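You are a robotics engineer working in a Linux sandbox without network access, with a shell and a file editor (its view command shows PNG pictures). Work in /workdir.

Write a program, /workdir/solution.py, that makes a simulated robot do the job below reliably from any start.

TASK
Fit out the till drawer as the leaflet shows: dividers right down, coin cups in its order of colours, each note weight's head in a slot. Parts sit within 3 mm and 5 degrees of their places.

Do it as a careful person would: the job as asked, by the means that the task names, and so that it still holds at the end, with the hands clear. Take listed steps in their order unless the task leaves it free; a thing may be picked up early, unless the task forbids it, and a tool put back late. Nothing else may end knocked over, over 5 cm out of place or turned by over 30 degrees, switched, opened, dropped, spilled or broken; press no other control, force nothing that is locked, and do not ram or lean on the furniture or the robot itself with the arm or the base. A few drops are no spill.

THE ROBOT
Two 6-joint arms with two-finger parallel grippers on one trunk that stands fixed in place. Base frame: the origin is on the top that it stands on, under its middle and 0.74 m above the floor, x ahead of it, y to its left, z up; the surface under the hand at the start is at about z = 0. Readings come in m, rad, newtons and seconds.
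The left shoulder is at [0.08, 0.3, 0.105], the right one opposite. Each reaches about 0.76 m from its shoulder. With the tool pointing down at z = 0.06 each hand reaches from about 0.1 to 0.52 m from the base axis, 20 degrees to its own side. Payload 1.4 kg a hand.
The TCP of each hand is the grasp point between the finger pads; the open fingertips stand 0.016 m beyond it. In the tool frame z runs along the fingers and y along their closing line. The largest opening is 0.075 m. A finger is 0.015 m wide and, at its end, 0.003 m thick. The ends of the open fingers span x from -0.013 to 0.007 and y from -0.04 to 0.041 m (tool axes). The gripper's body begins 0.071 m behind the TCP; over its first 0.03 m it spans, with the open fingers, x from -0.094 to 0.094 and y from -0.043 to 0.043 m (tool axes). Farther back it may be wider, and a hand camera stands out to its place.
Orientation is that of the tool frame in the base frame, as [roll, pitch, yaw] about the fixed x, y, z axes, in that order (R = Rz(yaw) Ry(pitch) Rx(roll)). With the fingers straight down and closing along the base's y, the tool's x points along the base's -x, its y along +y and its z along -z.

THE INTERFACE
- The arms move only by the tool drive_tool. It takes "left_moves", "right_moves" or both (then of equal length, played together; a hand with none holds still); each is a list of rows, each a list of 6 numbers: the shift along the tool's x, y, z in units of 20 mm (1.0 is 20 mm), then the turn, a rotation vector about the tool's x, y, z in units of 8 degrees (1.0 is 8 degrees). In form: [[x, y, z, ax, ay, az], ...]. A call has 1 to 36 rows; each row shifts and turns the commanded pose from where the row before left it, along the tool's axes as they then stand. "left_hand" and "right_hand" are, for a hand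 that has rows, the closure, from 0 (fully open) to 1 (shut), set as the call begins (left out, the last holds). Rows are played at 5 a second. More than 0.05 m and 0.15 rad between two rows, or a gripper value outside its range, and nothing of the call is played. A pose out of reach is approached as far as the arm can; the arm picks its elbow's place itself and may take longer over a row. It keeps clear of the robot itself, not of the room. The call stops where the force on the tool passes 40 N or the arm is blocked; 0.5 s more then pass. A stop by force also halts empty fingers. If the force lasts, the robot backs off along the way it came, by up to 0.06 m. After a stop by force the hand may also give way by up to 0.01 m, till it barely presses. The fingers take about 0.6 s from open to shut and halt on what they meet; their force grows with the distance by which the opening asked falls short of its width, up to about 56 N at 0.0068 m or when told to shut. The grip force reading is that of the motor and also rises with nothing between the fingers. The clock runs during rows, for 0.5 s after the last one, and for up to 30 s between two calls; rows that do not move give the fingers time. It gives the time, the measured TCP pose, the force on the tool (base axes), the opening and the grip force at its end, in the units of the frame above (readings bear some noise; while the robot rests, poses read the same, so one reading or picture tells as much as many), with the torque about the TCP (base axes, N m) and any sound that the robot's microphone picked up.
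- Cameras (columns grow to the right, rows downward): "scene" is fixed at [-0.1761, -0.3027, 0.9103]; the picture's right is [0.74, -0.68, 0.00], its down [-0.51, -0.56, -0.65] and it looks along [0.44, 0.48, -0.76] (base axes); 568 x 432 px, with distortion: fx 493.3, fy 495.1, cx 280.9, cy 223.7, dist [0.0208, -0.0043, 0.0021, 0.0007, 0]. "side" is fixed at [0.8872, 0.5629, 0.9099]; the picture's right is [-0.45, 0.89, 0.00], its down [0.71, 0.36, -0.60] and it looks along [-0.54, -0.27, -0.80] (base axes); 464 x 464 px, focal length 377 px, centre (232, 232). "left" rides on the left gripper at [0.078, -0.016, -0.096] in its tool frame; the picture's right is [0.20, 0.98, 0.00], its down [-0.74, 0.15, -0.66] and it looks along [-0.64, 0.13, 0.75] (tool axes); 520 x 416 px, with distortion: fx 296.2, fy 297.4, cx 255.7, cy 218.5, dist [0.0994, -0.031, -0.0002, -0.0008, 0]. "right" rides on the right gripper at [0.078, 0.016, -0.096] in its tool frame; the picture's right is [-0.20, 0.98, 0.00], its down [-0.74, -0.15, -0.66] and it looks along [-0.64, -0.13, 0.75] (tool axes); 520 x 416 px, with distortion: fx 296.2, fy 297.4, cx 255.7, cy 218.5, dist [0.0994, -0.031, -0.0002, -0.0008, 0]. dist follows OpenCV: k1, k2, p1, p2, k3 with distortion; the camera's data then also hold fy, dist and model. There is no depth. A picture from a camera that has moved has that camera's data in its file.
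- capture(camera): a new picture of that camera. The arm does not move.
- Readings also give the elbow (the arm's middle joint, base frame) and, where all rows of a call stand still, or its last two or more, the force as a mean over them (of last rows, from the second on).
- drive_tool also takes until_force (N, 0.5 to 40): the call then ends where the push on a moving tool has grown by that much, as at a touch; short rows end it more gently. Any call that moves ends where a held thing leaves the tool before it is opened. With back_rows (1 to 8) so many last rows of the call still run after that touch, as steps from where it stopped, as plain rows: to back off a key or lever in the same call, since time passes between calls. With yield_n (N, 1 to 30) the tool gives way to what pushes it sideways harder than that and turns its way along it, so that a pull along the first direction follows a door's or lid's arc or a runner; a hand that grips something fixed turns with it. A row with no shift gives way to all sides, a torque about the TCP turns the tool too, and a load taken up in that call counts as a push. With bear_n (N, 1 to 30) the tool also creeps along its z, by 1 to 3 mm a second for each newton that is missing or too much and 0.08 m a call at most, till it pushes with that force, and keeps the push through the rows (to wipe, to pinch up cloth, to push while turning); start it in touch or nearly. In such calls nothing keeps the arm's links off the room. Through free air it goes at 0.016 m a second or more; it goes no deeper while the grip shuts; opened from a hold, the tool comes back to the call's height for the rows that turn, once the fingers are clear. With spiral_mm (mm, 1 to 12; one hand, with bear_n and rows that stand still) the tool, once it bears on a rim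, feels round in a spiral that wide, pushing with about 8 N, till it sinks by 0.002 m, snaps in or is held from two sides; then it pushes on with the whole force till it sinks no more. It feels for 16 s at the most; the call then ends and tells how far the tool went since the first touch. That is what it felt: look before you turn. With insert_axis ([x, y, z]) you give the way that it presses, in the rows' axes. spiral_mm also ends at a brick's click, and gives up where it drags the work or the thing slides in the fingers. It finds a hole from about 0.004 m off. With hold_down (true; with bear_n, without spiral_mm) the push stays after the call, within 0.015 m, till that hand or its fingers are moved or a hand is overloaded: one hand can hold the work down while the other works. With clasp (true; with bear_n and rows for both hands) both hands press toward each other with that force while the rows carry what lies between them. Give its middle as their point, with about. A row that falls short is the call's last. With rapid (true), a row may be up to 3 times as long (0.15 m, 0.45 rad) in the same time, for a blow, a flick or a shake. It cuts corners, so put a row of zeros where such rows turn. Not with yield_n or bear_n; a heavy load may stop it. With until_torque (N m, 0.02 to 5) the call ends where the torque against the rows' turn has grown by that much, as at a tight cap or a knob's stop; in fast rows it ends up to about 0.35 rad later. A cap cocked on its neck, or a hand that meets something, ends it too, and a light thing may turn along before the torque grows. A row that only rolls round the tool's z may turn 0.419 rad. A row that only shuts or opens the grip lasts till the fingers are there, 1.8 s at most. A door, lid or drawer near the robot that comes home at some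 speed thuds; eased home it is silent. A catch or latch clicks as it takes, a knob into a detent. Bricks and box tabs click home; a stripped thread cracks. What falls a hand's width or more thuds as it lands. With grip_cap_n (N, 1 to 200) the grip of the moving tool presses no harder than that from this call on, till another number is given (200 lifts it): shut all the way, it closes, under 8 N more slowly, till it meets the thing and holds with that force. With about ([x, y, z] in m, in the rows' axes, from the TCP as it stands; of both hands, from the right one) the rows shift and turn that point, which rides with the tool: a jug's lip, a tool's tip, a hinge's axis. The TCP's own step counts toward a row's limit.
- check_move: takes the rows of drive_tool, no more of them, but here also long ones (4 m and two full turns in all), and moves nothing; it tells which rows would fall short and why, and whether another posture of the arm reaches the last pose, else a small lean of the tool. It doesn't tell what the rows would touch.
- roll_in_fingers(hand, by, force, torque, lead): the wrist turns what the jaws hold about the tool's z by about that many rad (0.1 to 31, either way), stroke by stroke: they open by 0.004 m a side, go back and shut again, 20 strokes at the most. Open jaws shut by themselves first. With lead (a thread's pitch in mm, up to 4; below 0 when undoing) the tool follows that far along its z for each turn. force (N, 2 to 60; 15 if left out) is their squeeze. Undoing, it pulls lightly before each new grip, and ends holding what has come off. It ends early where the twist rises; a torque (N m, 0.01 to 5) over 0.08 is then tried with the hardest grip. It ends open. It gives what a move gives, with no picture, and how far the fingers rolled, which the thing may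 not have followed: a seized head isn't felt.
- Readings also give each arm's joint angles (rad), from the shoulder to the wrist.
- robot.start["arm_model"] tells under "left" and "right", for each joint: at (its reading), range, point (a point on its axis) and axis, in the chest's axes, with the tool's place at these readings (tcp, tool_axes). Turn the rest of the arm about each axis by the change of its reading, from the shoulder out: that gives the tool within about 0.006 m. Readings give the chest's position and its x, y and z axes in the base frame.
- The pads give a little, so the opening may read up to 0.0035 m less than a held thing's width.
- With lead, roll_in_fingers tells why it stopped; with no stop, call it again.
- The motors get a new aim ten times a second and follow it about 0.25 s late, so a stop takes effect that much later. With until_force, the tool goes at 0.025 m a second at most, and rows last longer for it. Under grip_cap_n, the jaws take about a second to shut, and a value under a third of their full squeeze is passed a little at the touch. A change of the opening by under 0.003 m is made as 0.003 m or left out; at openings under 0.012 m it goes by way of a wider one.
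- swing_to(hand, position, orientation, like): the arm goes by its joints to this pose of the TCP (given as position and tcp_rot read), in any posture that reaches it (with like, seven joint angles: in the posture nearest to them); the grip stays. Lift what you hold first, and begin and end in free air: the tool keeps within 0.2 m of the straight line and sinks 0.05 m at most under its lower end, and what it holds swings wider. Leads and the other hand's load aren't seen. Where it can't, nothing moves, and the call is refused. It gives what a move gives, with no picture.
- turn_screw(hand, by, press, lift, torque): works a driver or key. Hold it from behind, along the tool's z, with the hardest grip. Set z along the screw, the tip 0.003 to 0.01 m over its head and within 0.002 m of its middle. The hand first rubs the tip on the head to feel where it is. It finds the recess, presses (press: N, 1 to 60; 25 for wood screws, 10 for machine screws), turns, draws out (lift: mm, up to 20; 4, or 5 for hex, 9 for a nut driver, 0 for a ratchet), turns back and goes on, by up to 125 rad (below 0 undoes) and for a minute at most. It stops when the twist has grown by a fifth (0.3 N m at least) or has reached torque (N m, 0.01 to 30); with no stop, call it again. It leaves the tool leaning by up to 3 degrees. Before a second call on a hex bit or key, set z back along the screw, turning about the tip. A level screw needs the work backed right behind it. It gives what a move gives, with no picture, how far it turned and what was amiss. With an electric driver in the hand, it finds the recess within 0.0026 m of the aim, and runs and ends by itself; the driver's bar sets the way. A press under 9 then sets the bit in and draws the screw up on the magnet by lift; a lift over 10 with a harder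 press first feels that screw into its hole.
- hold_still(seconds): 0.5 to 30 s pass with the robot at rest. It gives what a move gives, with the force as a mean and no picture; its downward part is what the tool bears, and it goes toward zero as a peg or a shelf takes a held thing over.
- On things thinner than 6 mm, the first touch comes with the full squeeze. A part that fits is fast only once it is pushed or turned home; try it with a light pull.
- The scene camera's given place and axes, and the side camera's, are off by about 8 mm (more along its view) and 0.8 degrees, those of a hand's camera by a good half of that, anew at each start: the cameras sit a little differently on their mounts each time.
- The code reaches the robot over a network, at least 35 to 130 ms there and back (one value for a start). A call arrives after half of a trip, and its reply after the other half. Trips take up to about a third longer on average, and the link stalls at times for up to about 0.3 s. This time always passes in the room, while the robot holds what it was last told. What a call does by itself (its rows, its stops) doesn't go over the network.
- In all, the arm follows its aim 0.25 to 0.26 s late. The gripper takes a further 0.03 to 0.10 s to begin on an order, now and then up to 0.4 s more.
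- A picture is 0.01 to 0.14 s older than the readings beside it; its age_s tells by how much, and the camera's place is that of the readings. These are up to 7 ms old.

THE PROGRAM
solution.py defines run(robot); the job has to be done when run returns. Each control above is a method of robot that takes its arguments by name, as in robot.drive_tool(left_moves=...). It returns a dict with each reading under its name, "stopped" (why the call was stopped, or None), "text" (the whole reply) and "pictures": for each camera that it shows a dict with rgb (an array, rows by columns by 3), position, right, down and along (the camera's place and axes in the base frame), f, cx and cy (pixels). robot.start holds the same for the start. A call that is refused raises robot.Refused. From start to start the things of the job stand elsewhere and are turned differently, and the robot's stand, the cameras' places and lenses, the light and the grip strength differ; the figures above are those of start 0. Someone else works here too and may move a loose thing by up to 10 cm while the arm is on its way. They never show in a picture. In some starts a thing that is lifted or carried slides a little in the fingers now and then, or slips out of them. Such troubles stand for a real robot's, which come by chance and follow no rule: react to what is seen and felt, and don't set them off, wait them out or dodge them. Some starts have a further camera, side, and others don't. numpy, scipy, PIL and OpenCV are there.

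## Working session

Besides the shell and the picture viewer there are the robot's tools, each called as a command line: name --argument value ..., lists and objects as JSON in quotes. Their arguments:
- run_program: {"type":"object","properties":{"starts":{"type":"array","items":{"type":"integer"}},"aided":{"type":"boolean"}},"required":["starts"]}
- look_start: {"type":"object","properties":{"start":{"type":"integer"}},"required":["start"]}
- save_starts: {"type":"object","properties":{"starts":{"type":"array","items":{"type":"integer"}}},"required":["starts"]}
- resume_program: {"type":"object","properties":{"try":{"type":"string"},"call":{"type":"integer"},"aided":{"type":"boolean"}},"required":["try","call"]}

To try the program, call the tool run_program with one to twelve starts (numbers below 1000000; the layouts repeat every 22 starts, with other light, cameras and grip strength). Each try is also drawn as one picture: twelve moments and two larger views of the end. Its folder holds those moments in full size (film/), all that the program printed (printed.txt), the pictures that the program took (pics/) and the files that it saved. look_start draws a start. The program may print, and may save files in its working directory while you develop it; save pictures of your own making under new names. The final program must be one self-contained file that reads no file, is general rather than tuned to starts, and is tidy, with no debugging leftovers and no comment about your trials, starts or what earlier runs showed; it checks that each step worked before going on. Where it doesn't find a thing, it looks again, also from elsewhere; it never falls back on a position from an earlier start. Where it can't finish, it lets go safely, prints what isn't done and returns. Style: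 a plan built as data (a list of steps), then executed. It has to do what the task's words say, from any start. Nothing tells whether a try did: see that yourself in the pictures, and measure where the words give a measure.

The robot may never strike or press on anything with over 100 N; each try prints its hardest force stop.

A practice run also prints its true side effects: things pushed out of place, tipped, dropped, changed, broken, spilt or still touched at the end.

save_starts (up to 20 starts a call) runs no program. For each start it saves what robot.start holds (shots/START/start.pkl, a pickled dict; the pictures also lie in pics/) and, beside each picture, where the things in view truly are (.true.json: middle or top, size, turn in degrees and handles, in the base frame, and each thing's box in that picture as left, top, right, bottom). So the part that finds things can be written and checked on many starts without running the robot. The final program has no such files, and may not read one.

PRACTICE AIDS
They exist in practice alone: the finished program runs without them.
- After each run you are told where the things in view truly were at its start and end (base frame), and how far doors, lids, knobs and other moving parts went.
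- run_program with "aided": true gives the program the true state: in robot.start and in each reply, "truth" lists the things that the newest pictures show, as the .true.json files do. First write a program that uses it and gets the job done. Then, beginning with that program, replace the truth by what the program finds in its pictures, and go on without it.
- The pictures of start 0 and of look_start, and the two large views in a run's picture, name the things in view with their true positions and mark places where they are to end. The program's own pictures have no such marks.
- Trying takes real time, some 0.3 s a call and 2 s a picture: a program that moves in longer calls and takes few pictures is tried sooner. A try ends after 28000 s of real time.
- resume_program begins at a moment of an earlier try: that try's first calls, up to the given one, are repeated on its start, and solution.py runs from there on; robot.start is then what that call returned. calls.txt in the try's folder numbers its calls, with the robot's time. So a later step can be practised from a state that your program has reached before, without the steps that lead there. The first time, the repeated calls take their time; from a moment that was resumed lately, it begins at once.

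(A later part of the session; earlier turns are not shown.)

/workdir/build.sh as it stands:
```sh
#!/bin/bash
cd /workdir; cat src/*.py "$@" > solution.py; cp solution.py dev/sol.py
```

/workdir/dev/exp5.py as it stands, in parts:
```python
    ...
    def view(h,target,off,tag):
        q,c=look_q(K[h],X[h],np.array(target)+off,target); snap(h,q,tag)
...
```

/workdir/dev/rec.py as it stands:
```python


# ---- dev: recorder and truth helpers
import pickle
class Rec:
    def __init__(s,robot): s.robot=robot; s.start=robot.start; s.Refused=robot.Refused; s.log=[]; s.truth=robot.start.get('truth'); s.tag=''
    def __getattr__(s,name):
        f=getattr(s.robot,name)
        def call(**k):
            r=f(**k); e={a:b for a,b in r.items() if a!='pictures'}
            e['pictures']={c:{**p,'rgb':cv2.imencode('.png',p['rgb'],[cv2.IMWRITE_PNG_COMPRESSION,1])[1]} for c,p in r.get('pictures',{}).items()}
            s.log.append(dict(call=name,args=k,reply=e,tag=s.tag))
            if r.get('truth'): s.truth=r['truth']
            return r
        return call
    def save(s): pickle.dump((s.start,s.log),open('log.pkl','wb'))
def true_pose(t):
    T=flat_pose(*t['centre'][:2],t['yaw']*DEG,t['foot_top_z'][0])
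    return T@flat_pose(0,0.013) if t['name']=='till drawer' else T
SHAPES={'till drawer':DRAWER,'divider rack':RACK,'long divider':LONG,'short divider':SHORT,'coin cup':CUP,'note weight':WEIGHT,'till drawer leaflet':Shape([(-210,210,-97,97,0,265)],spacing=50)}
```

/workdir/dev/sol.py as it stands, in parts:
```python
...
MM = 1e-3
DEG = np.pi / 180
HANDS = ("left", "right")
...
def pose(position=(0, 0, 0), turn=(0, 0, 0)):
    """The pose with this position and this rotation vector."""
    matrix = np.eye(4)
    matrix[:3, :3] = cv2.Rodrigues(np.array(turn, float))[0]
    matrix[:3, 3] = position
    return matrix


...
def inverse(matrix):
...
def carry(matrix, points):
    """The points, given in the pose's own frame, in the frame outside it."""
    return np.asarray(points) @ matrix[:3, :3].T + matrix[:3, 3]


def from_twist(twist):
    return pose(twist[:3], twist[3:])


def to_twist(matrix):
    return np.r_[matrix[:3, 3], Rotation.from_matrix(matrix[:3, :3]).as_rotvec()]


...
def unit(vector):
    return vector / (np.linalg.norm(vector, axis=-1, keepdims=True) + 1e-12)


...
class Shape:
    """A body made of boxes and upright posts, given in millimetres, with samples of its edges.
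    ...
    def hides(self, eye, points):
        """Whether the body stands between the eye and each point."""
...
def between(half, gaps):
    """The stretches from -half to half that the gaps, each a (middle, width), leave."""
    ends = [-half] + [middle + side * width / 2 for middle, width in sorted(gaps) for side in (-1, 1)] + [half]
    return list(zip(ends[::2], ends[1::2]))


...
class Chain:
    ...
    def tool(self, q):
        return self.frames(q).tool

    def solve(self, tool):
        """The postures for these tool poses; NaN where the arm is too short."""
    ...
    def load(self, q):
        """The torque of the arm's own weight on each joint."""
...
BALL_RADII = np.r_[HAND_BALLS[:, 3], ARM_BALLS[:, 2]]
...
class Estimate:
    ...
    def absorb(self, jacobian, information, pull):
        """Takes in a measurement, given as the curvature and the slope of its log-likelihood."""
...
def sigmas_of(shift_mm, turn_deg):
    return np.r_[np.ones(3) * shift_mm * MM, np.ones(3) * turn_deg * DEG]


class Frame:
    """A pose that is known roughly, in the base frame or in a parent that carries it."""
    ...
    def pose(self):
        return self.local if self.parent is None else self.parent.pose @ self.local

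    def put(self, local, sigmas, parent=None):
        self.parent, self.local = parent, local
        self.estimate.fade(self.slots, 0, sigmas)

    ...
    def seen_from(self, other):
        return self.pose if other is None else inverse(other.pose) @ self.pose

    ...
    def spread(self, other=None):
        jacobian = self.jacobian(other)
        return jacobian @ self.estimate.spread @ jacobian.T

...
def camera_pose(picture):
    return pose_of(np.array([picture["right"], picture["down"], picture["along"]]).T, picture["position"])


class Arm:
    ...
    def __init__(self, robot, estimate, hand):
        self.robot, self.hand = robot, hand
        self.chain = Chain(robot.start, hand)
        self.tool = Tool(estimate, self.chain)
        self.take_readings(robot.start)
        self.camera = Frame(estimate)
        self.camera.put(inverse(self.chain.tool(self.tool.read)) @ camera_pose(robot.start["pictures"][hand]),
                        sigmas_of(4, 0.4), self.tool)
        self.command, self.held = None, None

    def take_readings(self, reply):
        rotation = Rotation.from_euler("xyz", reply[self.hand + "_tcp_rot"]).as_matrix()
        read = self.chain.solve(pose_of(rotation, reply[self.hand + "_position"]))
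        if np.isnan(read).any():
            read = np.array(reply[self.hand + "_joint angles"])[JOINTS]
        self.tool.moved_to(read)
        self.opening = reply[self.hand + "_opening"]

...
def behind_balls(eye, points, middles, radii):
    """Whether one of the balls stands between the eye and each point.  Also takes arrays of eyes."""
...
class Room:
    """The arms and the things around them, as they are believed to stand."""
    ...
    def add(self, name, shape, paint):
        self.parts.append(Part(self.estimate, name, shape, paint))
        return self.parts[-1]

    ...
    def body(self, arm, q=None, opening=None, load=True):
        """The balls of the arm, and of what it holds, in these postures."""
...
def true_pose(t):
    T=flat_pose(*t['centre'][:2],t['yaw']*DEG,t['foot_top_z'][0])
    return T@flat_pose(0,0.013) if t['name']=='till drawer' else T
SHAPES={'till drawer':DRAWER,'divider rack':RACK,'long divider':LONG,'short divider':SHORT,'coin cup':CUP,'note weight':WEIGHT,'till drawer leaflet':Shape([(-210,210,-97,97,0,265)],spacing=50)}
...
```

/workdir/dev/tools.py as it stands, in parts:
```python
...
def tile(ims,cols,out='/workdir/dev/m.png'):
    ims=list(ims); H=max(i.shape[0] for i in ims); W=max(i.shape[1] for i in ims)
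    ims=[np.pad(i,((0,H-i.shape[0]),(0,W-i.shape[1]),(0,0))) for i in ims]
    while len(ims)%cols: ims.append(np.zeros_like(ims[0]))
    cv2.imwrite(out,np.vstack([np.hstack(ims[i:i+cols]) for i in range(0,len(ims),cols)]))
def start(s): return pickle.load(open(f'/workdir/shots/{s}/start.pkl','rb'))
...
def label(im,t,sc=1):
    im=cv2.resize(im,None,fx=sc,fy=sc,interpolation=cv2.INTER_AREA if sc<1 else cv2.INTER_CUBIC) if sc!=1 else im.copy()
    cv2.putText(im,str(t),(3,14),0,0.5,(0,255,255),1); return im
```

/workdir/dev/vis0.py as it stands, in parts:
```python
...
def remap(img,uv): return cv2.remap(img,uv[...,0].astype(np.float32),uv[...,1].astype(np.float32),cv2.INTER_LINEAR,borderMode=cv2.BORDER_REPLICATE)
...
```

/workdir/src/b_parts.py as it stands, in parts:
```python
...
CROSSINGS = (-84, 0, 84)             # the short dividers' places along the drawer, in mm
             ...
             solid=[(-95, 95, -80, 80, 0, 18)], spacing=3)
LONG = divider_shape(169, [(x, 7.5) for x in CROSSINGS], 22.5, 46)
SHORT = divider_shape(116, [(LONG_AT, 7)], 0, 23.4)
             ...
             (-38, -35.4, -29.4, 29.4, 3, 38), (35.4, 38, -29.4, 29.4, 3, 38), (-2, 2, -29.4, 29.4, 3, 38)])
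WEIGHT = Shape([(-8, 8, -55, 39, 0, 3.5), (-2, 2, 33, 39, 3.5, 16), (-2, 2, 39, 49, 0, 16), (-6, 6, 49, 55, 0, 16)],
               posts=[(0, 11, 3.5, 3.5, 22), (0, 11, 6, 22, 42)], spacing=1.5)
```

```bash
cd /workdir; cat > src/g_vision.py <<'E'


# ---------------------------------------------------------------- fitting edge models to a picture

Outline = namedtuple("Outline", "points pixels normals inward share")
Fit = namedtuple("Fit", "pose information score length share")


def sample(image, pixels):
    pixels = np.asarray(pixels, np.float32)
    if pixels.size == 0:
        return np.zeros(pixels.shape[:-1] + image.shape[2:], np.float32)
    table = pixels.reshape(len(pixels), -1, 2)
    values = cv2.remap(image, table, None, cv2.INTER_LINEAR, borderMode=cv2.BORDER_CONSTANT)
    return values.reshape(pixels.shape[:-1] + image.shape[2:])


class View:
    """A picture, with its lens and with what is worked out from its colours."""

    def __init__(self, picture, camera):
        self.camera = camera
        self.image = cv2.GaussianBlur(picture["rgb"].astype(np.float32) / 255, (0, 0), 0.6)
        self.size = np.array(self.image.shape[1::-1])
        self.focal = np.array([picture["f"], picture.get("fy", picture["f"])])
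        self.centre = np.array([picture["cx"], picture["cy"]]) - 0.5
        self.lens = np.array(picture.get("dist", np.zeros(5)), float)
        soft = cv2.GaussianBlur(self.image, (0, 0), 0.7)
        level = 8 * (0.15 + soft.mean(2, keepdims=True))
        across, down = cv2.Sobel(soft, -1, 1, 0) / level, cv2.Sobel(soft, -1, 0, 1) / level
        grain = np.dstack([(across ** 2 - down ** 2).sum(2), (2 * across * down).sum(2)])
        self.grain = grain / (np.linalg.norm(grain, axis=2, keepdims=True) + 0.04 ** 2)
        self.cache = {}

    def project(self, points):
        """Pixels of points that are given in the camera's frame."""
        flat = np.clip(points[..., :2] / np.maximum(points[..., 2:], 1e-3), -2, 2)
        x, y = flat[..., 0], flat[..., 1]
        k1, k2, p1, p2, k3 = self.lens
        r2 = np.minimum(x * x + y * y, 2.0)
        gain = 1 + r2 * (k1 + r2 * (k2 + r2 * k3))
        return self.centre + self.focal * np.stack([x * gain + 2 * p1 * x * y + p2 * (r2 + 2 * x * x),
                                                    y * gain + 2 * p2 * x * y + p1 * (r2 + 2 * y * y)], -1)

    def inside(self, pixels):
        return ((pixels > 3) & (pixels < self.size - 4)).all(-1)

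    def slopes(self, at, points):
        """The pixels of a body's points, and how they move with a small shift and turn of the body."""
        seen = carry(at, points)
        pixels = self.project(seen)
        shift = (self.project(seen[:, None] + 1e-5 * at[:3, :3].T) - pixels[:, None]).swapaxes(1, 2) / 1e-5
        return pixels, np.concatenate([shift, np.cross(points[:, None], shift)], 2)

    def paint(self, name):
        """How well each pixel matches this paint, from 0 to 1."""
        return np.full(self.image.shape[:2], 1.0, np.float32)

    def field(self, paint, blur):
        """The direction of the edges beside this paint, and the paint itself, blurred."""
        if (paint, blur) not in self.cache:
            near = 0.3 + 0.7 * cv2.dilate(self.paint(paint), np.ones((5, 5)))
            self.cache[paint, blur] = cv2.GaussianBlur(
                np.dstack([self.grain * near[..., None] * (0.6 + 0.55 * blur), self.paint(paint)]), (0, 0), blur)
        return self.cache[paint, blur]


def outline(view, shape, at, hidden):
    """The edge samples that the picture should show, some three pixels apart."""
    eye = inverse(at)[:3, 3]
    edges = shape.edges(eye)
    seen = carry(at, edges.points)
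    pixels = view.project(seen)
    ways = view.project(seen + (edges.ways * edges.length[:, None]) @ at[:3, :3].T) - pixels
    chosen = np.flatnonzero((np.arange(len(seen)) * 0.618) % 1 < np.linalg.norm(ways, axis=1) / 3)
    chosen = chosen[~shape.hides(eye, edges.points[chosen])]
    possible = max(len(chosen), 1)
    chosen = chosen[view.inside(pixels[chosen]) & (seen[chosen, 2] > 0.03)]
    chosen = chosen[~hidden(seen[chosen])]
    normals = unit(ways[chosen]) @ [[0, 1], [-1, 0]]
    over = view.project(seen[chosen, None] + MM * edges.faces[chosen] @ at[:3, :3].T) - pixels[chosen, None]
    inward = np.sign((over * normals[:, None]).sum(2)).sum(1) / 2
    return Outline(edges.points[chosen], pixels[chosen], normals, inward, len(chosen) / possible)


def edge_candidates(view, paint, lines, reach):
    """Along each sample's normal: the offsets of the steps in colour, and how much each looks the part."""
    steps = np.arange(-reach - 2, reach + 2.1, 0.5)
    across = lines.pixels[:, None] + steps[:, None] * lines.normals[:, None]
    along = lines.normals[:, None] @ [[0, 1.2], [-1.2, 0]]
    colours = sum(sample(view.image, across + k * along) for k in (-1, 0, 1)) / 3
    level = 0.15 + (colours[:, 4:] + colours[:, :-4]).mean(2) / 2
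    change = np.linalg.norm(colours[:, 4:] - colours[:, :-4], axis=2)
    before, here, after = change[:, 1:-3], change[:, 2:-2], change[:, 3:-1]
    peak = (here > before) & (here >= after)
    offsets = steps[4:-4] + 0.25 * peak * (before - after) / np.minimum(before - 2 * here + after, -1e-9)
    strength = peak * np.clip((here / level[:, 2:-2] - 0.03) / 0.15, 0, 1)
    painted = sample(view.paint(paint), across)
    behind, ahead, inward = painted[:, :-8], painted[:, 8:], lines.inward[:, None]
    own, other = np.where(inward > 0, ahead, behind), np.where(inward > 0, behind, ahead)
    fitting = np.where(inward == 0, np.maximum(own, other) * (0.6 + 0.4 * np.minimum(own, other)), own * (1 - 0.3 * other))
    return offsets, strength * (0.15 + 0.85 * fitting)


def rough_fits(view, paint, guess, lines, root, random):
    """Anneals a swarm of poses, drawn around the guess, on blurred edges.  Gives its best ones."""
    some = random.permutation(len(lines.points))[:160]
    pixels, slopes = view.slopes(guess, lines.points[some])
    slopes = slopes @ root
    x, y = lines.normals[some].T
    wanted = np.stack([x * x - y * y, 2 * x * y, np.full(len(x), 0.3)], 1) / len(x)
    metric = np.einsum("nij,nik->jk", slopes, slopes) / len(x)
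    swarm, step = random.normal(0, 1.2, (700, 6)), np.sqrt(np.trace(metric))
    while True:
        blur = 2.0 ** np.clip(np.round(np.log2(0.35 * step)), 0, 3)
        places = pixels + (swarm @ slopes.reshape(-1, 6).T).reshape(len(swarm), -1, 2)
        scores = sample(view.field(paint, blur), places).reshape(len(swarm), -1) @ wanted.ravel()
        best = swarm[np.argsort(0.006 * (swarm ** 2).sum(1) - scores)[:50]]
        step *= 0.7
        if step < 0.8:
            break
        jitter = np.linalg.cholesky(np.linalg.inv(np.eye(6) * 3 + 8 * metric / step ** 2))
        swarm = np.vstack([best, np.repeat(best, 10, 0) + random.normal(0, 1, (500, 6)) @ jitter.T])
    distinct = []
    for member in best:
        if all((member - other) @ metric @ (member - other) > 5 for other in distinct):
            distinct.append(member)
    return [guess @ from_twist(root @ member) for member in distinct[:3]]


def refine(view, part, at, guess, prior, hidden):
    """Draws the pose onto the nearest edges, held back by the prior's information about the guess."""
    for turn, reach in enumerate((4, 3, 2, 2)):
        if turn % 2 == 0:
            lines = outline(view, part.shape, at, hidden)
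        if len(lines.points) < 8:
            return Fit(at, np.zeros((6, 6)), 0.0, 0, 0.0)
        lines = lines._replace(pixels=view.project(carry(at, lines.points)))
        offsets, worth = edge_candidates(view, part.paint, lines, reach)
        chosen = np.arange(len(offsets)), (worth * np.exp(-2 * (offsets / reach) ** 2)).argmax(1)
        offsets, worth = offsets[chosen], worth[chosen]
        rows = np.einsum("ni,nij->nj", lines.normals, view.slopes(at, lines.points)[1])
        astray, step = to_twist(inverse(guess) @ at), np.zeros(6)
        for width in (0.6 * reach, 0.4 * reach, 0.3 * reach):
            weights = worth / (1 + ((offsets - rows @ step) / width) ** 2) ** 2 / 0.5 ** 2
            information = rows.T @ (rows * weights[:, None])
            step = np.linalg.solve(information + prior, rows.T @ (weights * offsets) - prior @ astray)
        at = at @ from_twist(step)
    score = np.mean(worth * np.exp(-0.5 * ((offsets - rows @ step) / 0.8) ** 2))
    return Fit(at, information, score, 3 * len(worth), lines.share)


def fit(view, part, guess, spread, hidden, random):
    """The part's best pose in the camera's frame, near the guess, whose errors have this spread."""
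    lines = outline(view, part.shape, guess, hidden)
    if len(lines.points) < 8:
        return Fit(guess, np.zeros((6, 6)), 0.0, 0, 0.0)
    root = np.linalg.cholesky(spread + 1e-12 * np.eye(6))
    prior = np.linalg.inv(root @ root.T)
    doubt = np.sqrt(((view.slopes(guess, lines.points)[1] @ root) ** 2).sum((1, 2)).mean())
    starts = [guess] + (rough_fits(view, part.paint, guess, lines, root, random) if doubt > 1.2 else [])

    def merit(found):
        astray = to_twist(inverse(guess) @ found.pose)
        return found.score * min(1, found.length / (2.4 * len(lines.points))) - 0.004 * astray @ prior @ astray

    return max((refine(view, part, at, guess, prior, hidden) for at in starts), key=merit)
E
cat > src/h_eyes.py <<'E'


# ---------------------------------------------------------------- looking at things

class Eyes:
    """Takes pictures and brings the room's beliefs into line with them."""

    def __init__(self, robot, room):
        self.robot, self.room = robot, room
        self.cameras = {hand: arm.camera for hand, arm in room.arms.items()}
        for name, picture in robot.start["pictures"].items():
            if name not in HANDS:
                self.cameras[name] = Frame(room.estimate)
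                self.cameras[name].put(camera_pose(picture), sigmas_of([8, 8, 15], 0.9))

    def take(self, name):
        return View(self.robot.capture(camera=name)["pictures"][name], self.cameras[name])

    def hider(self, view, part):
        """A test of whether the robot or another thing hides points, given in the camera's frame."""
        back = inverse(view.camera.pose)
        bodies = [self.room.body(arm, load=False) for arm in self.room.arms.values()]
        middles, radii = carry(back, np.vstack([body[0] for body in bodies])), np.tile(BALL_RADII, 2)
        keep = np.linalg.norm(middles, axis=1) > 0.055
        others = [(other.shape, inverse(back @ other.pose)) for other in self.room.parts
                  if other.known and other is not part]

        def hidden(points):
            eye = np.zeros(3)
            out = behind_balls(eye, points, middles[keep], radii[keep] + MM)
            for shape, into in others:
                middle = carry(inverse(into), shape.middle)
                near = ~out & behind_balls(eye, 10 * points, middle[None], np.array([shape.radius]))
                near |= ~out & (np.linalg.norm(middle) < shape.radius)
                if near.any():
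                    out[near] = shape.hides(into[:3, 3], carry(into, points[near]))
            return out
        return hidden

    def believe(self, view, part, found):
        """Takes a fit into the filter, less what the guess had added to it."""
        jacobian = part.jacobian(view.camera)
        step = to_twist(inverse(part.seen_from(view.camera)) @ found.pose)
        pull = found.information @ step + np.linalg.solve(part.spread(view.camera) + 1e-12 * np.eye(6), step)
        floor = np.diag(sigmas_of(0.15, 0.15 * MM / part.shape.radius / DEG) ** 2)
        soften = np.linalg.inv(np.eye(6) + found.information @ floor)
        self.room.estimate.absorb(jacobian, soften @ found.information, soften @ pull)

    def measure(self, view, part):
        return fit(view, part, part.seen_from(view.camera), part.spread(view.camera),
                   self.hider(view, part), self.room.random)
E
cat >> dev/tools.py <<'E'
def draw(eyes,view,parts=None,sc=1.0,crop=None):
    import sol
    im=cv2.resize((view.image[:,:,::-1]*255).astype(np.uint8),None,fx=sc,fy=sc,interpolation=cv2.INTER_CUBIC)
    for p in parts or eyes.room.parts:
        if not p.known: continue
        L=sol.outline(view,p.shape,p.seen_from(view.camera),eyes.hider(view,p))
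        for q,w in zip(L.pixels,L.inward): cv2.circle(im,tuple(np.round(((q+.5)*sc-.5)*8).astype(int)),5,(0,255,0) if w else (255,0,255),-1,cv2.LINE_AA,3)
    if crop: x,y,w,h=[int(c*sc) for c in crop]; im=im[y:y+h,x:x+w]
    return im
RUNS=['010_start46']+[f'011_start{s}' for s in (66,47,48,53,54,58,60,62,64,65)]
E
cat > dev/track.py <<'E'
from tools import *
from sol import *
class St: pass
def replay(run,each=None,verbose=False):
    st,log=load(run); R=St(); R.start=st; room=Room(R); eyes=Eyes(R,room); T={}
    for t in st['all']:
        if t['name'] in SHAPES and 'leaflet' not in t['name']:
            p=room.add(t['name'],SHAPES[t['name']],t['name']); p.put(true_pose(t),sigmas_of([1,1,0.2],[0.1,0.1,1])); T[p]=p.pose
    for i,e in enumerate(log):
        r=e['reply']
        if e['call']!='capture':
            for a in room.arms.values(): a.take_readings(r)
        for c,pic in r['pictures'].items():
            v=View(pic,eyes.cameras[c]); out={}
            for p in sorted(room.parts,key=lambda p:-p.shape.radius):
                f=eyes.measure(v,p)
                if f.length>80:
                    ok=f.score>0.4 and f.share>0.3; out[p]=(f,ok)
                    if ok: eyes.believe(v,p,f)
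            if verbose: print(i,c,' '.join(f"{p.name.split()[-1][:3]}{'+' if ok else '-'}{f.score:.2f}" for p,(f,ok) in out.items()))
            if each: each(i,c,eyes,v,out)
    return room,T
if __name__=='__main__':
    ims=[]; t=time.time()
    room,T=replay(sys.argv[1],lambda i,c,e,v,o: ims.append(label(draw(e,v),i)) if str(i) in sys.argv[2:] else None,True)
    print(time.time()-t)
    for p in room.parts: d=to_twist(inverse(T[p])@p.pose); print(p.name,(d[:3]*1e3).round(1),(d[3:]/DEG).round(1))
    for a in room.arms.values(): print(a.tool.errors*1e3)
    if ims: tile(ims,3)
E
./build.sh dev/rec.py; cd dev; python track.py 010_start46 9 27 32 41 53 64
```

```text
5 left dra+0.67 div-0.67
7 left dra-0.77 div+0.70 rac+0.74 div+0.73 div+0.68 div+0.78
9 left div+0.77 rac+0.67 div+0.78 div+0.57 div+0.76
11 left div+0.56 rac+0.65 div+0.62 div+0.63
13 left div+0.68 rac-0.80
15 left 
17 left 
19 right dra+0.72 rac-0.77 div-0.78 div+0.74 div+0.78
21 right dra+0.78 wei+0.54
23 right dra+0.76 wei+0.56 wei+0.57 wei+0.66 wei+0.60
25 right dra+0.73 wei+0.56 wei+0.61 wei+0.58 wei+0.58 cup+0.58 cup+0.60
27 right dra-0.71 wei+0.52 wei+0.53 cup+0.63 cup+0.63 cup+0.74
29 right dra-0.71 wei-0.54 wei+0.63 cup+0.70 cup+0.77 cup-0.56 cup+0.73
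31 right cup+0.80 cup+0.61 cup+0.65
32 scene dra+0.74 div+0.69 rac+0.71 div+0.70 div+0.70 div+0.70 wei+0.60 wei+0.53 wei+0.58 wei+0.62 cup+0.62 cup+0.62 cup+0.65 cup+0.62
33 side dra+0.78 div+0.68 rac+0.76 div+0.77 div+0.73 div+0.82 wei+0.58 wei+0.56 wei+0.59 wei+0.54 cup+0.64 cup+0.63 cup+0.60 cup+0.68
35 left dra+0.73 rac-0.64 div-0.69 wei-0.40 wei+0.42 wei+0.41 cup+0.65
37 left dra+0.62 wei+0.41 cup+0.53 cup+0.54 cup-0.53 cup+0.49
41 right dra+0.80 wei-0.38
43 right dra+0.66 wei+0.55 cup+0.62
45 right cup+0.72 cup-0.72 cup-0.61
47 right wei+0.48 cup+0.69 cup+0.79
49 right cup-0.62 cup+0.81
51 right wei-0.51 wei+0.54 cup-0.73 cup-0.63 cup+0.71
53 right wei+0.50 wei-0.38 wei+0.59 cup+0.47 cup+0.48
55 right wei+0.43 wei-0.35 wei+0.54
57 right wei-0.48 wei+0.54 wei-0.21 cup+0.66
59 right wei+0.47 wei+0.42 wei+0.41 wei+0.53
62 left div+0.78 rac+0.74 div+0.77 div+0.68 div+0.81
64 left div+0.75 rac+0.73 div+0.76 div+0.68 div+0.79
68 right dra-0.82
4.024649381637573
till drawer [-2.6 -2.4  0.4] [ 0.  -0.2  0.1]
long divider [-1.7  2.7 -0.6] [0.4 0.1 0.2]
short divider [-1.7  2.1 -0. ] [0.  0.  0.2]
short divider [-2.2  2.2 -0.2] [-0.   0.   0.2]
short divider [-2.3  2.  -0.1] [-0.1  0.   0.2]
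coin cup [ 0.8 -3.  -0.1] [ 0.  -0.2 -0.2]
coin cup [1.9 3.8 0.1] [0.1 0.1 0.3]
coin cup [ 4.1 -2.1  0.3] [-0.  -0.  -0.5]
coin cup [ 2.1 -2.1  0.4] [-0.1  0.   0.1]
note weight [-1.4 -2.3 -0.1] [ 0.1 -0.  -0.2]
note weight [-0.1 -1.3 -0.1] [ 0.1 -0.   0.2]
note weight [ 0.5  2.  -0.2] [ 0.  -0.  -0.8]
note weight [ 0.7  1.9 -0. ] [ 0.   0.1 -0.2]
divider rack [-2.5 -2.3  0.8] [0.1 0.  0.1]
[[ -7.683   7.36  -30.477  19.826   0.477 -45.122]
 [  0.     -0.656   4.442   5.454   4.089   3.902]
 [ -0.024  -0.011  -0.007  -0.003   0.012  -0.005]]
[[-10.062   9.471 -47.219  41.562 -43.554  71.381]
 [  0.     -0.135   4.968   2.68    5.288   3.28 ]
 [ -0.001  -0.     -0.     -0.     -0.      0.   ]]
```

View /workdir/dev/m.png

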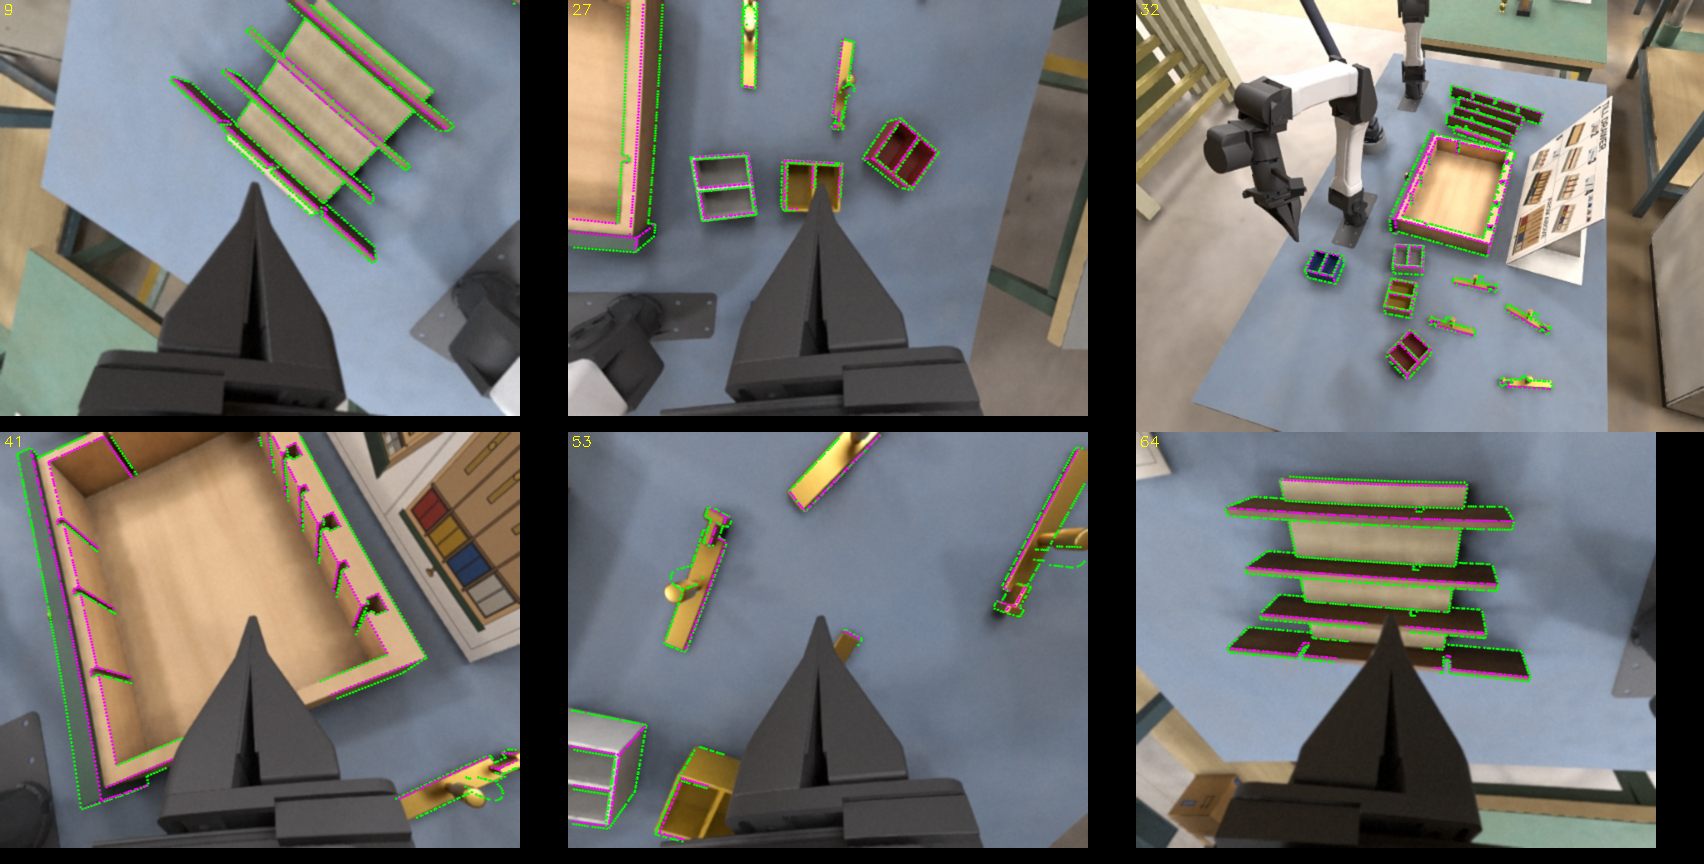

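```bash
cd /workdir/dev; cat > dims.py <<'E'
from track import *
import sol
from scipy.spatial import cKDTree
def mk_weight(p):
    g=St(); g.__dict__.update(p)
    return Shape([(-g.w,g.w,g.y0,g.y1,0,g.th),(-g.wn,g.wn,g.n0,g.y1,g.th,g.hn),(-g.wn,g.wn,g.y1,g.n1,0,g.hn),(-g.wh,g.wh,g.n1,g.y2,0,g.hh)],posts=[(0,g.ky,g.r1,g.th,g.z1),(0,g.ky,g.r2,g.z1,g.z2)],spacing=1.5003)
def mk_cup(p):
    g=St(); g.__dict__.update(p); a,b,h,w=g.a,g.b,g.h,g.w
    return Shape([(-a,a,-b,b,0,3),(-a,a,-b,w-b,3,h),(-a,a,b-w,b,3,h),(-a,w-a,w-b,b-w,3,h),(a-w,a,w-b,b-w,3,h),(-g.p,g.p,w-b,b-w,3,g.ph)],spacing=2.003)
def mk_long(p):
    g=St(); g.__dict__.update(p)
    return Shape([(-g.l,g.l,-g.t,g.t,0,g.nd)]+[(*x,-g.t,g.t,g.nd,g.h) for x in between(g.l,[(x*g.p,g.nw) for x in(-1,0,1)])],spacing=2.003)
def mk_short(p):
    g=St(); g.__dict__.update(p)
    return Shape([(-g.l,g.l,-g.t,g.t,g.nd,g.h)]+[(*x,-g.t,g.t,0,g.nd) for x in between(g.l,[(g.p,g.nw)])],spacing=2.003)
def mk_drawer(p):
    g=St(); g.__dict__.update(p); a,b,H,F=g.a,g.b,g.H,8
    gr=[(x*g.p,g.gw) for x in(-1,0,1)]; bays=[x*g.p for x in(-1.5,-.5,.5,1.5)]; A=a+g.ts; f=-b-g.tf; k=b+g.tb
    B=[(-g.pw,g.pw,f-g.pt,f,0,g.ph),(-A,A,f,k,0,F),(-A,A,f,-b-g.gd,F,H),(-A,A,b+g.gd+g.hd,k,F,H),(-A,-a-g.gd,-b-g.gd,b,F,H),(a+g.gd,A,-b-g.gd,b,F,H)]
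    B+=[(*x,-b-g.gd,-b,F,H) for x in between(a+g.gd,gr)]+[(*x,*y,F,H) for x in((-a-g.gd,-a),(a,a+g.gd)) for y in between(b,[(g.ly,g.gw)])]
    B+=[(*x,b,b+g.gd,F,H) for x in between(A,gr+[(x,g.nw) for x in bays])]+[(*x,b+g.gd,b+g.gd+g.hd,F,H) for x in between(A,[(x,g.hw) for x in bays])]
    return Shape(B,spacing=3.003)
M={'note weight':(mk_weight,dict(w=8,y0=-55,y1=39,th=3.5,wn=2,n0=33,hn=16,n1=49,wh=6,y2=55,hh=16,ky=-2,r1=3.5,r2=6,z1=22,z2=42)),
 'coin cup':(mk_cup,dict(a=38,b=32,h=38,w=2.6,p=2,ph=38)),'long divider':(mk_long,dict(l=169,t=3,nd=22.5,h=46,p=84,nw=7.5)),'short divider':(mk_short,dict(l=116,t=3,nd=23.4,h=46,p=-43,nw=7)),
 'till drawer':(mk_drawer,dict(a=165,b=112,H=60,p=84,gw=7,ts=12,tf=12,tb=22,pw=185,pt=16,ph=66,gd=6,hd=9.5,ly=-43,nw=7.4,hw=15.4))}
def bundle(name,data,iters=5):
    mk,p=M[name]; keys=list(p)
    for it in range(iters):
        S=mk(p); Ds=[mk({**p,k:p[k]+0.002}) for k in keys]; H=np.eye(len(keys))*0.5; g=np.zeros(len(keys)); sc=[]
        part=St(); part.shape=S
        for d in data:
            v,guess,prior,hid,part.paint=d
            f=refine(v,part,guess,guess,prior,hid); sc.append(f.score)
            if f.length<60: continue
            L=outline(v,S,f.pose,hid); reach=3 if it<2 else 2
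            off,w=edge_candidates(v,part.paint,L,reach); ch=np.arange(len(off)),(w*np.exp(-2*(off/reach)**2)).argmax(1); off,w=off[ch],w[ch]
            J=np.einsum('ni,nij->nj',L.normals,v.slopes(f.pose,L.points)[1]); eye=inverse(f.pose)[:3,3]; E=S.edges(eye).points; idx=cKDTree(E).query(L.points)[1]
            K=np.stack([((D.edges(eye).points[idx]-E[idx])*J[:,:3]).sum(1)/0.002 if len(D.sharp.points)==len(S.sharp.points) else 0*off for D in Ds],1); K[np.abs(K)>20]=0
            w=w/(1+(off/(0.4*reach))**2)**2*4
            A=np.linalg.inv(J.T@(J*w[:,None])+prior); B=K.T@(J*w[:,None])
            H+=K.T@(K*w[:,None])-B@A@B.T; g+=K.T@(w*off)-B@A@(J.T@(w*off)-prior@to_twist(inverse(guess)@f.pose))
        d=np.linalg.solve(H,g); p={k:p[k]+x*1.3 for k,x in zip(keys,d)}
    print(name,len(data),'score',np.mean(sc).round(3),{k:round(float(x),2) for k,x in p.items()})
if __name__=='__main__':
    SHAPES['note weight']=mk_weight(M['note weight'][1]); D={k:[] for k in M}
    def each(i,c,eyes,v,out):
        for p,(f,ok) in out.items():
            if ok and p.name in D and c in HANDS and np.linalg.norm(f.pose[:3,3])<(0.36 if p.shape.radius>0.1 else 0.27):
                v.cache={}; v.grain=None if 0 else v.grain
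                D[p.name].append((v,p.seen_from(v.camera),np.linalg.inv(p.spread(v.camera)+np.diag(sigmas_of(0.5,0.2)**2)),eyes.hider(v,p),p.paint))
    for r in RUNS[:9]: replay(r,each)
    for k in M: bundle(k,D[k])
E
time python dims.py
```

```text
note weight 57 score 0.567 {'w': 7.88, 'y0': -54.98, 'y1': 38.82, 'th': 3.07, 'wn': 2.16, 'n0': 33.09, 'hn': 17.23, 'n1': 48.85, 'wh': 6.07, 'y2': 54.39, 'hh': 16.65, 'ky': -0.78, 'r1': 3.43, 'r2': 5.89, 'z1': 21.99, 'z2': 41.91}
coin cup 54 score 0.727 {'a': 38.38, 'b': 32.3, 'h': 36.43, 'w': 2.8, 'p': 1.88, 'ph': 36.43}
long divider 5 score 0.757 {'l': 168.88, 't': 2.86, 'nd': 22.15, 'h': 45.62, 'p': 84.3, 'nw': 8.14}
short divider 34 score 0.774 {'l': 115.89, 't': 2.97, 'nd': 23.03, 'h': 45.69, 'p': -43.07, 'nw': 6.35}
till drawer 14 score 0.757 {'a': 165.02, 'b': 112.16, 'H': 60.21, 'p': 83.95, 'gw': 6.71, 'ts': 11.93, 'tf': 12.06, 'tb': 21.96, 'pw': 184.65, 'pt': 15.24, 'ph': 66.08, 'gd': 6.11, 'hd': 9.26, 'ly': -43.02, 'nw': 7.08, 'hw': 15.24}
real	0m57.896s
user	1m31.260s
sys	0m0.947s
```

```bash
cd /workdir; python - <<'E'
p='src/b_parts.py'; s=open(p).read()
a=s.index("WEIGHT = Shape(")
s=s[:a]+'''WEIGHT = Shape([(-8, 8, -55, 39, 0, 3), (-2, 2, 33, 39, 3, 17), (-2, 2, 39, 49, 0, 17), (-6, 6, 49, 54.7, 0, 17)],
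               posts=[(0, -0.8, 3.5, 3, 22), (0, -0.8, 6, 22, 42)], spacing=1.5)
'''
s=s.replace("[(x, 7.5) for x in CROSSINGS], 22.5, 46","[(x, 8) for x in CROSSINGS], 22.5, 46")
open(p,'w').write(s)
E
./build.sh dev/rec.py; cd dev; cat > col.py <<'E'
from track import *
rng=np.random.default_rng(0)
def surf(shape,n,boxes=None):
    B=shape.boxes if boxes is None else boxes; A=np.array([[np.prod(np.delete(b[:,1]-b[:,0],a)) for a in range(3)] for b in B]); k=rng.choice(A.size,n,p=A.ravel()/A.sum())
    b=B[k//3]; u=rng.uniform(0,1,(n,3)); u[np.arange(n),k%3]=rng.integers(0,2,n); return b[:,:,0]+u*(b[:,:,1]-b[:,:,0])
out=[]
def each(i,c,eyes,v,fits):
    if not any(ok for f,ok in fits.values()): return
    G=np.c_[rng.uniform(0.05,0.55,1500),rng.uniform(-0.45,0.45,1500),np.zeros(1500)]; Q=carry(inverse(v.camera.pose),G); uv=v.project(Q)
    ok=v.inside(uv)&(Q[:,2]>0.05); Q,uv=Q[ok],uv[ok]; uv=uv[~eyes.hider(v,None)(Q)]
    if len(uv)<20: return
    tab=sample(v.image,uv); rec={'table':tab}
    for p,(f,ok) in fits.items():
        if not ok or f.score<0.55: continue
        for nm,B in ([('wood',p.shape.boxes[1:]),('green',p.shape.boxes[:1])] if p.name=='till drawer' else [(p.name.split()[-1],None)]):
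            P=surf(p.shape,600,B); T=p.seen_from(v.camera); P=P[~p.shape.hides(inverse(T)[:3,3],P)]; Q=carry(T,P); uv=v.project(Q); k=v.inside(uv)&~eyes.hider(v,p)(Q)
            L=outline(v,p.shape,T,lambda x:np.zeros(len(x),bool)); E=L.pixels[L.inward!=0]
            if len(E): k&=np.linalg.norm(uv[:,None]-E,axis=2).min(1)>2.2
            if k.sum()<10: continue
            col=sample(v.image,uv[k])
            if nm=='cup':
                m=np.median(col,0); nm='blue' if m[2]>1.5*m[0] else 'white' if m[2]>0.7*m[0] else 'yellow' if m[1]>0.58*m[0] else 'red'
            rec[nm]=np.vstack([rec.get(nm,np.zeros((0,3))),col])
    out.append((run,c,i,rec))
for run in RUNS: replay(run,each)
pickle.dump(out,open('col.pkl','wb'))
E
time python col.py; cat > t.py <<'E'
from tools import *
D=pickle.load(open('col.pkl','rb'))
def ch(c): l=np.log(c+0.03); return np.stack([l[...,0]-l[...,1],l[...,2]-l[...,1],l.mean(-1)],-1)
by={}
for run,c,i,rec in D: by.setdefault((run[-2:],c),[]).append(ch(np.median(rec['table'],0)))
for k,v in list(by.items())[:44]: print(k[0],k[1][:2],np.median(v,0).round(2),np.std(v,0).round(2),end=' | ' if k[1]!='side' else '\n')
C=dict(table=(200,150,120),wood=(120,190,240),green=(0,160,0),divider=(20,50,110),rack=(255,0,255),weight=(255,255,0),red=(0,0,255),yellow=(0,220,255),blue=(255,0,0),white=(255,255,255))
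A=np.zeros((700,800,3),np.uint8); B=A.copy(); allv={}
for run,c,i,rec in D:
    t=ch(np.median(rec['table'],0))
    for k,col in rec.items(): allv.setdefault(k,[]).append(ch(col[:40])-t)
for k,v in allv.items():
    v=np.vstack(v); print(k,len(v),np.percentile(v,[5,50,95],axis=0).T.round(2).tolist())
    for x in v[np.random.permutation(len(v))[:1500]]:
        cv2.circle(A,(int(300+x[0]*400),int(200-x[1]*300)),1,C[k],-1); cv2.circle(B,(int(500+x[1]*250),int(250-x[2]*200)),1,C[k],-1)
tile([A,B],2)
E
python t.py
```

```text
46 le [-0.09  0.11 -0.54] [0.01 0.01 0.09] | 46 ri [-0.07  0.1  -0.72] [0.01 0.01 0.09] | 46 sc [-0.04  0.07 -0.49] [0. 0. 0.] | 46 si [-0.05  0.09 -0.75] [0. 0. 0.]
66 le [-0.07  0.1  -0.55] [0.02 0.01 0.06] | 66 ri [-0.06  0.11 -0.38] [0.02 0.01 0.05] | 66 sc [-0.02  0.08 -0.44] [0. 0. 0.] | 66 si [-0.07  0.1  -0.5 ] [0. 0. 0.]
47 le [-0.12  0.15 -0.83] [0.02 0.01 0.03] | 47 ri [-0.09  0.13 -0.56] [0.01 0.02 0.06] | 47 sc [-0.11  0.13 -0.66] [0. 0. 0.] | 47 si [-0.09  0.13 -0.66] [0. 0. 0.]
48 le [-0.02  0.06 -0.76] [0.02 0.02 0.15] | 48 ri [-0.08  0.07 -0.46] [0.   0.   0.07] | 48 sc [-0.03  0.04 -0.61] [0. 0. 0.] | 48 si [-0.06  0.06 -0.7 ] [0. 0. 0.]
53 le [-0.1   0.12 -0.68] [0.01 0.01 0.06] | 53 ri [-0.09  0.1  -0.63] [0.01 0.01 0.06] | 53 sc [-0.05  0.07 -0.86] [0. 0. 0.] | 53 si [-0.06  0.09 -0.72] [0. 0. 0.]
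54 le [ 0.01  0.02 -0.91] [0.01 0.01 0.15] | 54 ri [-0.05  0.04 -0.49] [0.01 0.01 0.09] | 54 sc [-0.04  0.02 -0.9 ] [0. 0. 0.] | 54 si [-0.04  0.05 -0.78] [0. 0. 0.]
58 le [-0.14  0.12 -0.63] [0.01 0.03 0.07] | 58 ri [-0.14  0.14 -0.54] [0.01 0.02 0.13] | 58 sc [-0.12  0.08 -0.6 ] [0. 0. 0.] | 58 si [-0.13  0.09 -0.61] [0. 0. 0.]
60 le [-0.1   0.06 -0.84] [0.02 0.03 0.16] | 60 ri [-0.07  0.08 -0.5 ] [0.01 0.01 0.12] | 60 sc [-0.06  0.08 -0.77] [0. 0. 0.] | 60 si [-0.07  0.08 -0.72] [0. 0. 0.]
62 le [ 0.01  0.04 -0.65] [0.01 0.02 0.06] | 62 ri [-0.06  0.07 -0.52] [0.01 0.01 0.07] | 62 sc [-0.04  0.06 -0.59] [0. 0. 0.] | 62 si [-0.08  0.07 -0.66] [0. 0. 0.]
64 le [-0.12  0.16 -0.74] [0.02 0.03 0.13] | 64 ri [-0.11  0.15 -0.65] [0.01 0.01 0.07] | 64 sc [-0.13  0.15 -0.78] [0. 0. 0.] | 64 si [-0.1   0.15 -0.95] [0. 0. 0.]
65 le [ 0.01  0.04 -0.62] [0.01 0.03 0.12] | 65 ri [-0.09  0.1  -0.56] [0.01 0.01 0.12] | 65 sc [-0.04  0.09 -0.54] [0. 0. 0.] | 65 si [-0.04  0.09 -0.74] [0. 0. 0.]
table 10258 [[-0.03, 0.0, 0.13], [-0.16, -0.0, 0.04], [-0.6, 0.0, 0.21]]
wood 4272 [[0.18, 0.27, 0.42], [-0.57, -0.37, -0.3], [-0.58, 0.22, 0.54]]
green 3703 [[-0.16, -0.09, 0.17], [-0.36, -0.23, -0.16], [-1.12, -0.39, 0.04]]
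divider 3680 [[0.26, 0.35, 0.43], [-0.58, -0.41, -0.27], [-1.34, -0.96, -0.22]]
rack 1843 [[0.16, 0.2, 0.24], [-0.36, -0.32, -0.28], [-0.27, 0.1, 0.37]]
weight 5152 [[0.05, 0.27, 0.4], [-0.94, -0.67, -0.11], [-0.89, -0.03, 0.58]]
red 2852 [[0.58, 0.95, 1.42], [-0.44, -0.25, -0.09], [-1.97, -1.0, -0.37]]
white 3256 [[0.08, 0.11, 0.16], [-0.21, -0.15, -0.09], [-0.79, -0.2, 0.31]]
yellow 2543 [[0.24, 0.34, 0.47], [-1.69, -1.1, -0.59], [-1.43, -0.61, -0.08]]
blue 2257 [[-0.49, -0.32, -0.12], [0.24, 0.37, 0.5], [-1.66, -0.88, -0.4]]
real	0m55.594s
user	1m40.589s
sys	0m1.013s
```

View /workdir/dev/m.png

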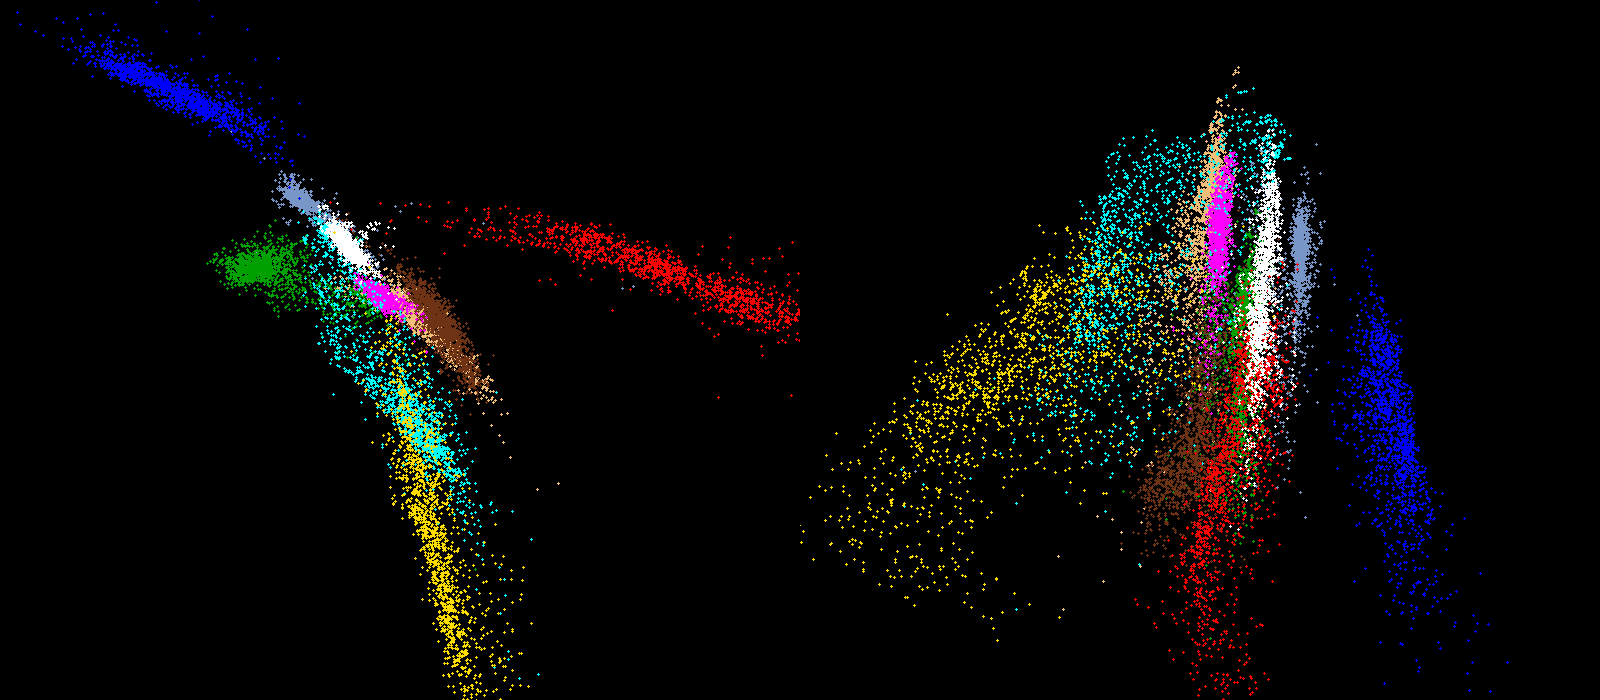

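```bash
cd /workdir/dev; cat > t.py <<'E'
from track import *
from dims import *
import dims
def mk(p): return Shape([(-p['w'],p['w'],0,p['t'],0,p['h'])],spacing=4.003)
dims.M['leaf']=(mk,dict(w=210,t=2,h=297)); data=[]; ims=[]; res=[]
for run in RUNS:
    st,log=load(run); t=[t for t in st['all'] if 'leaflet' in t['name']][0]
    L=true_pose(t)@pose((0,-0.0965,0),(-27*DEG,0,0))
    def each(i,c,eyes,v,out):
        if not any(ok for f,ok in out.values()): return
        p=St(); p.shape=mk(dims.M['leaf'][1]); p.paint='x'; g=inverse(v.camera.pose)@L
        if inverse(g)[1,3]>-0.1: return
        hid=eyes.hider(v,None); f=fit(v,p,g,np.diag(sigmas_of(5,[3,1,1])**2),hid,eyes.room.random)
        if f.score>0.6 and f.share>0.55:
            d=inverse(true_pose(t))@v.camera.pose@f.pose; res.append(np.r_[d[:3,3]*1e3,Rotation.from_matrix(d[:3,:3]).as_rotvec()/DEG])
            data.append((v,f.pose,np.diag(1/sigmas_of(3,1)**2),hid,'x'))
            if f.share>0.8:
                X,Z=np.meshgrid(np.arange(-215,215,1/1.2),np.arange(305,-5,-1/1.2)); P=np.stack([X,0*X,Z],-1)*MM
                ims.append((f.length,(sample(v.image,v.project(carry(f.pose,P)))[:,:,::-1]*255).astype(np.uint8)))
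    replay(run,each)
print(len(res),np.median(res,0),np.std(res,0)); bundle('leaf',data)
tile([i for _,i in sorted(ims,key=lambda x:-x[0])[:6]],3)
E
python t.py
```

```text
19 [   0.069 -101.216   14.531  -30.594   -0.309   -0.092] [6.131 5.016 5.589 0.541 0.487 0.635]
leaf 19 score 0.0 {'w': 209.47, 't': 0.05, 'h': 299.34}
```

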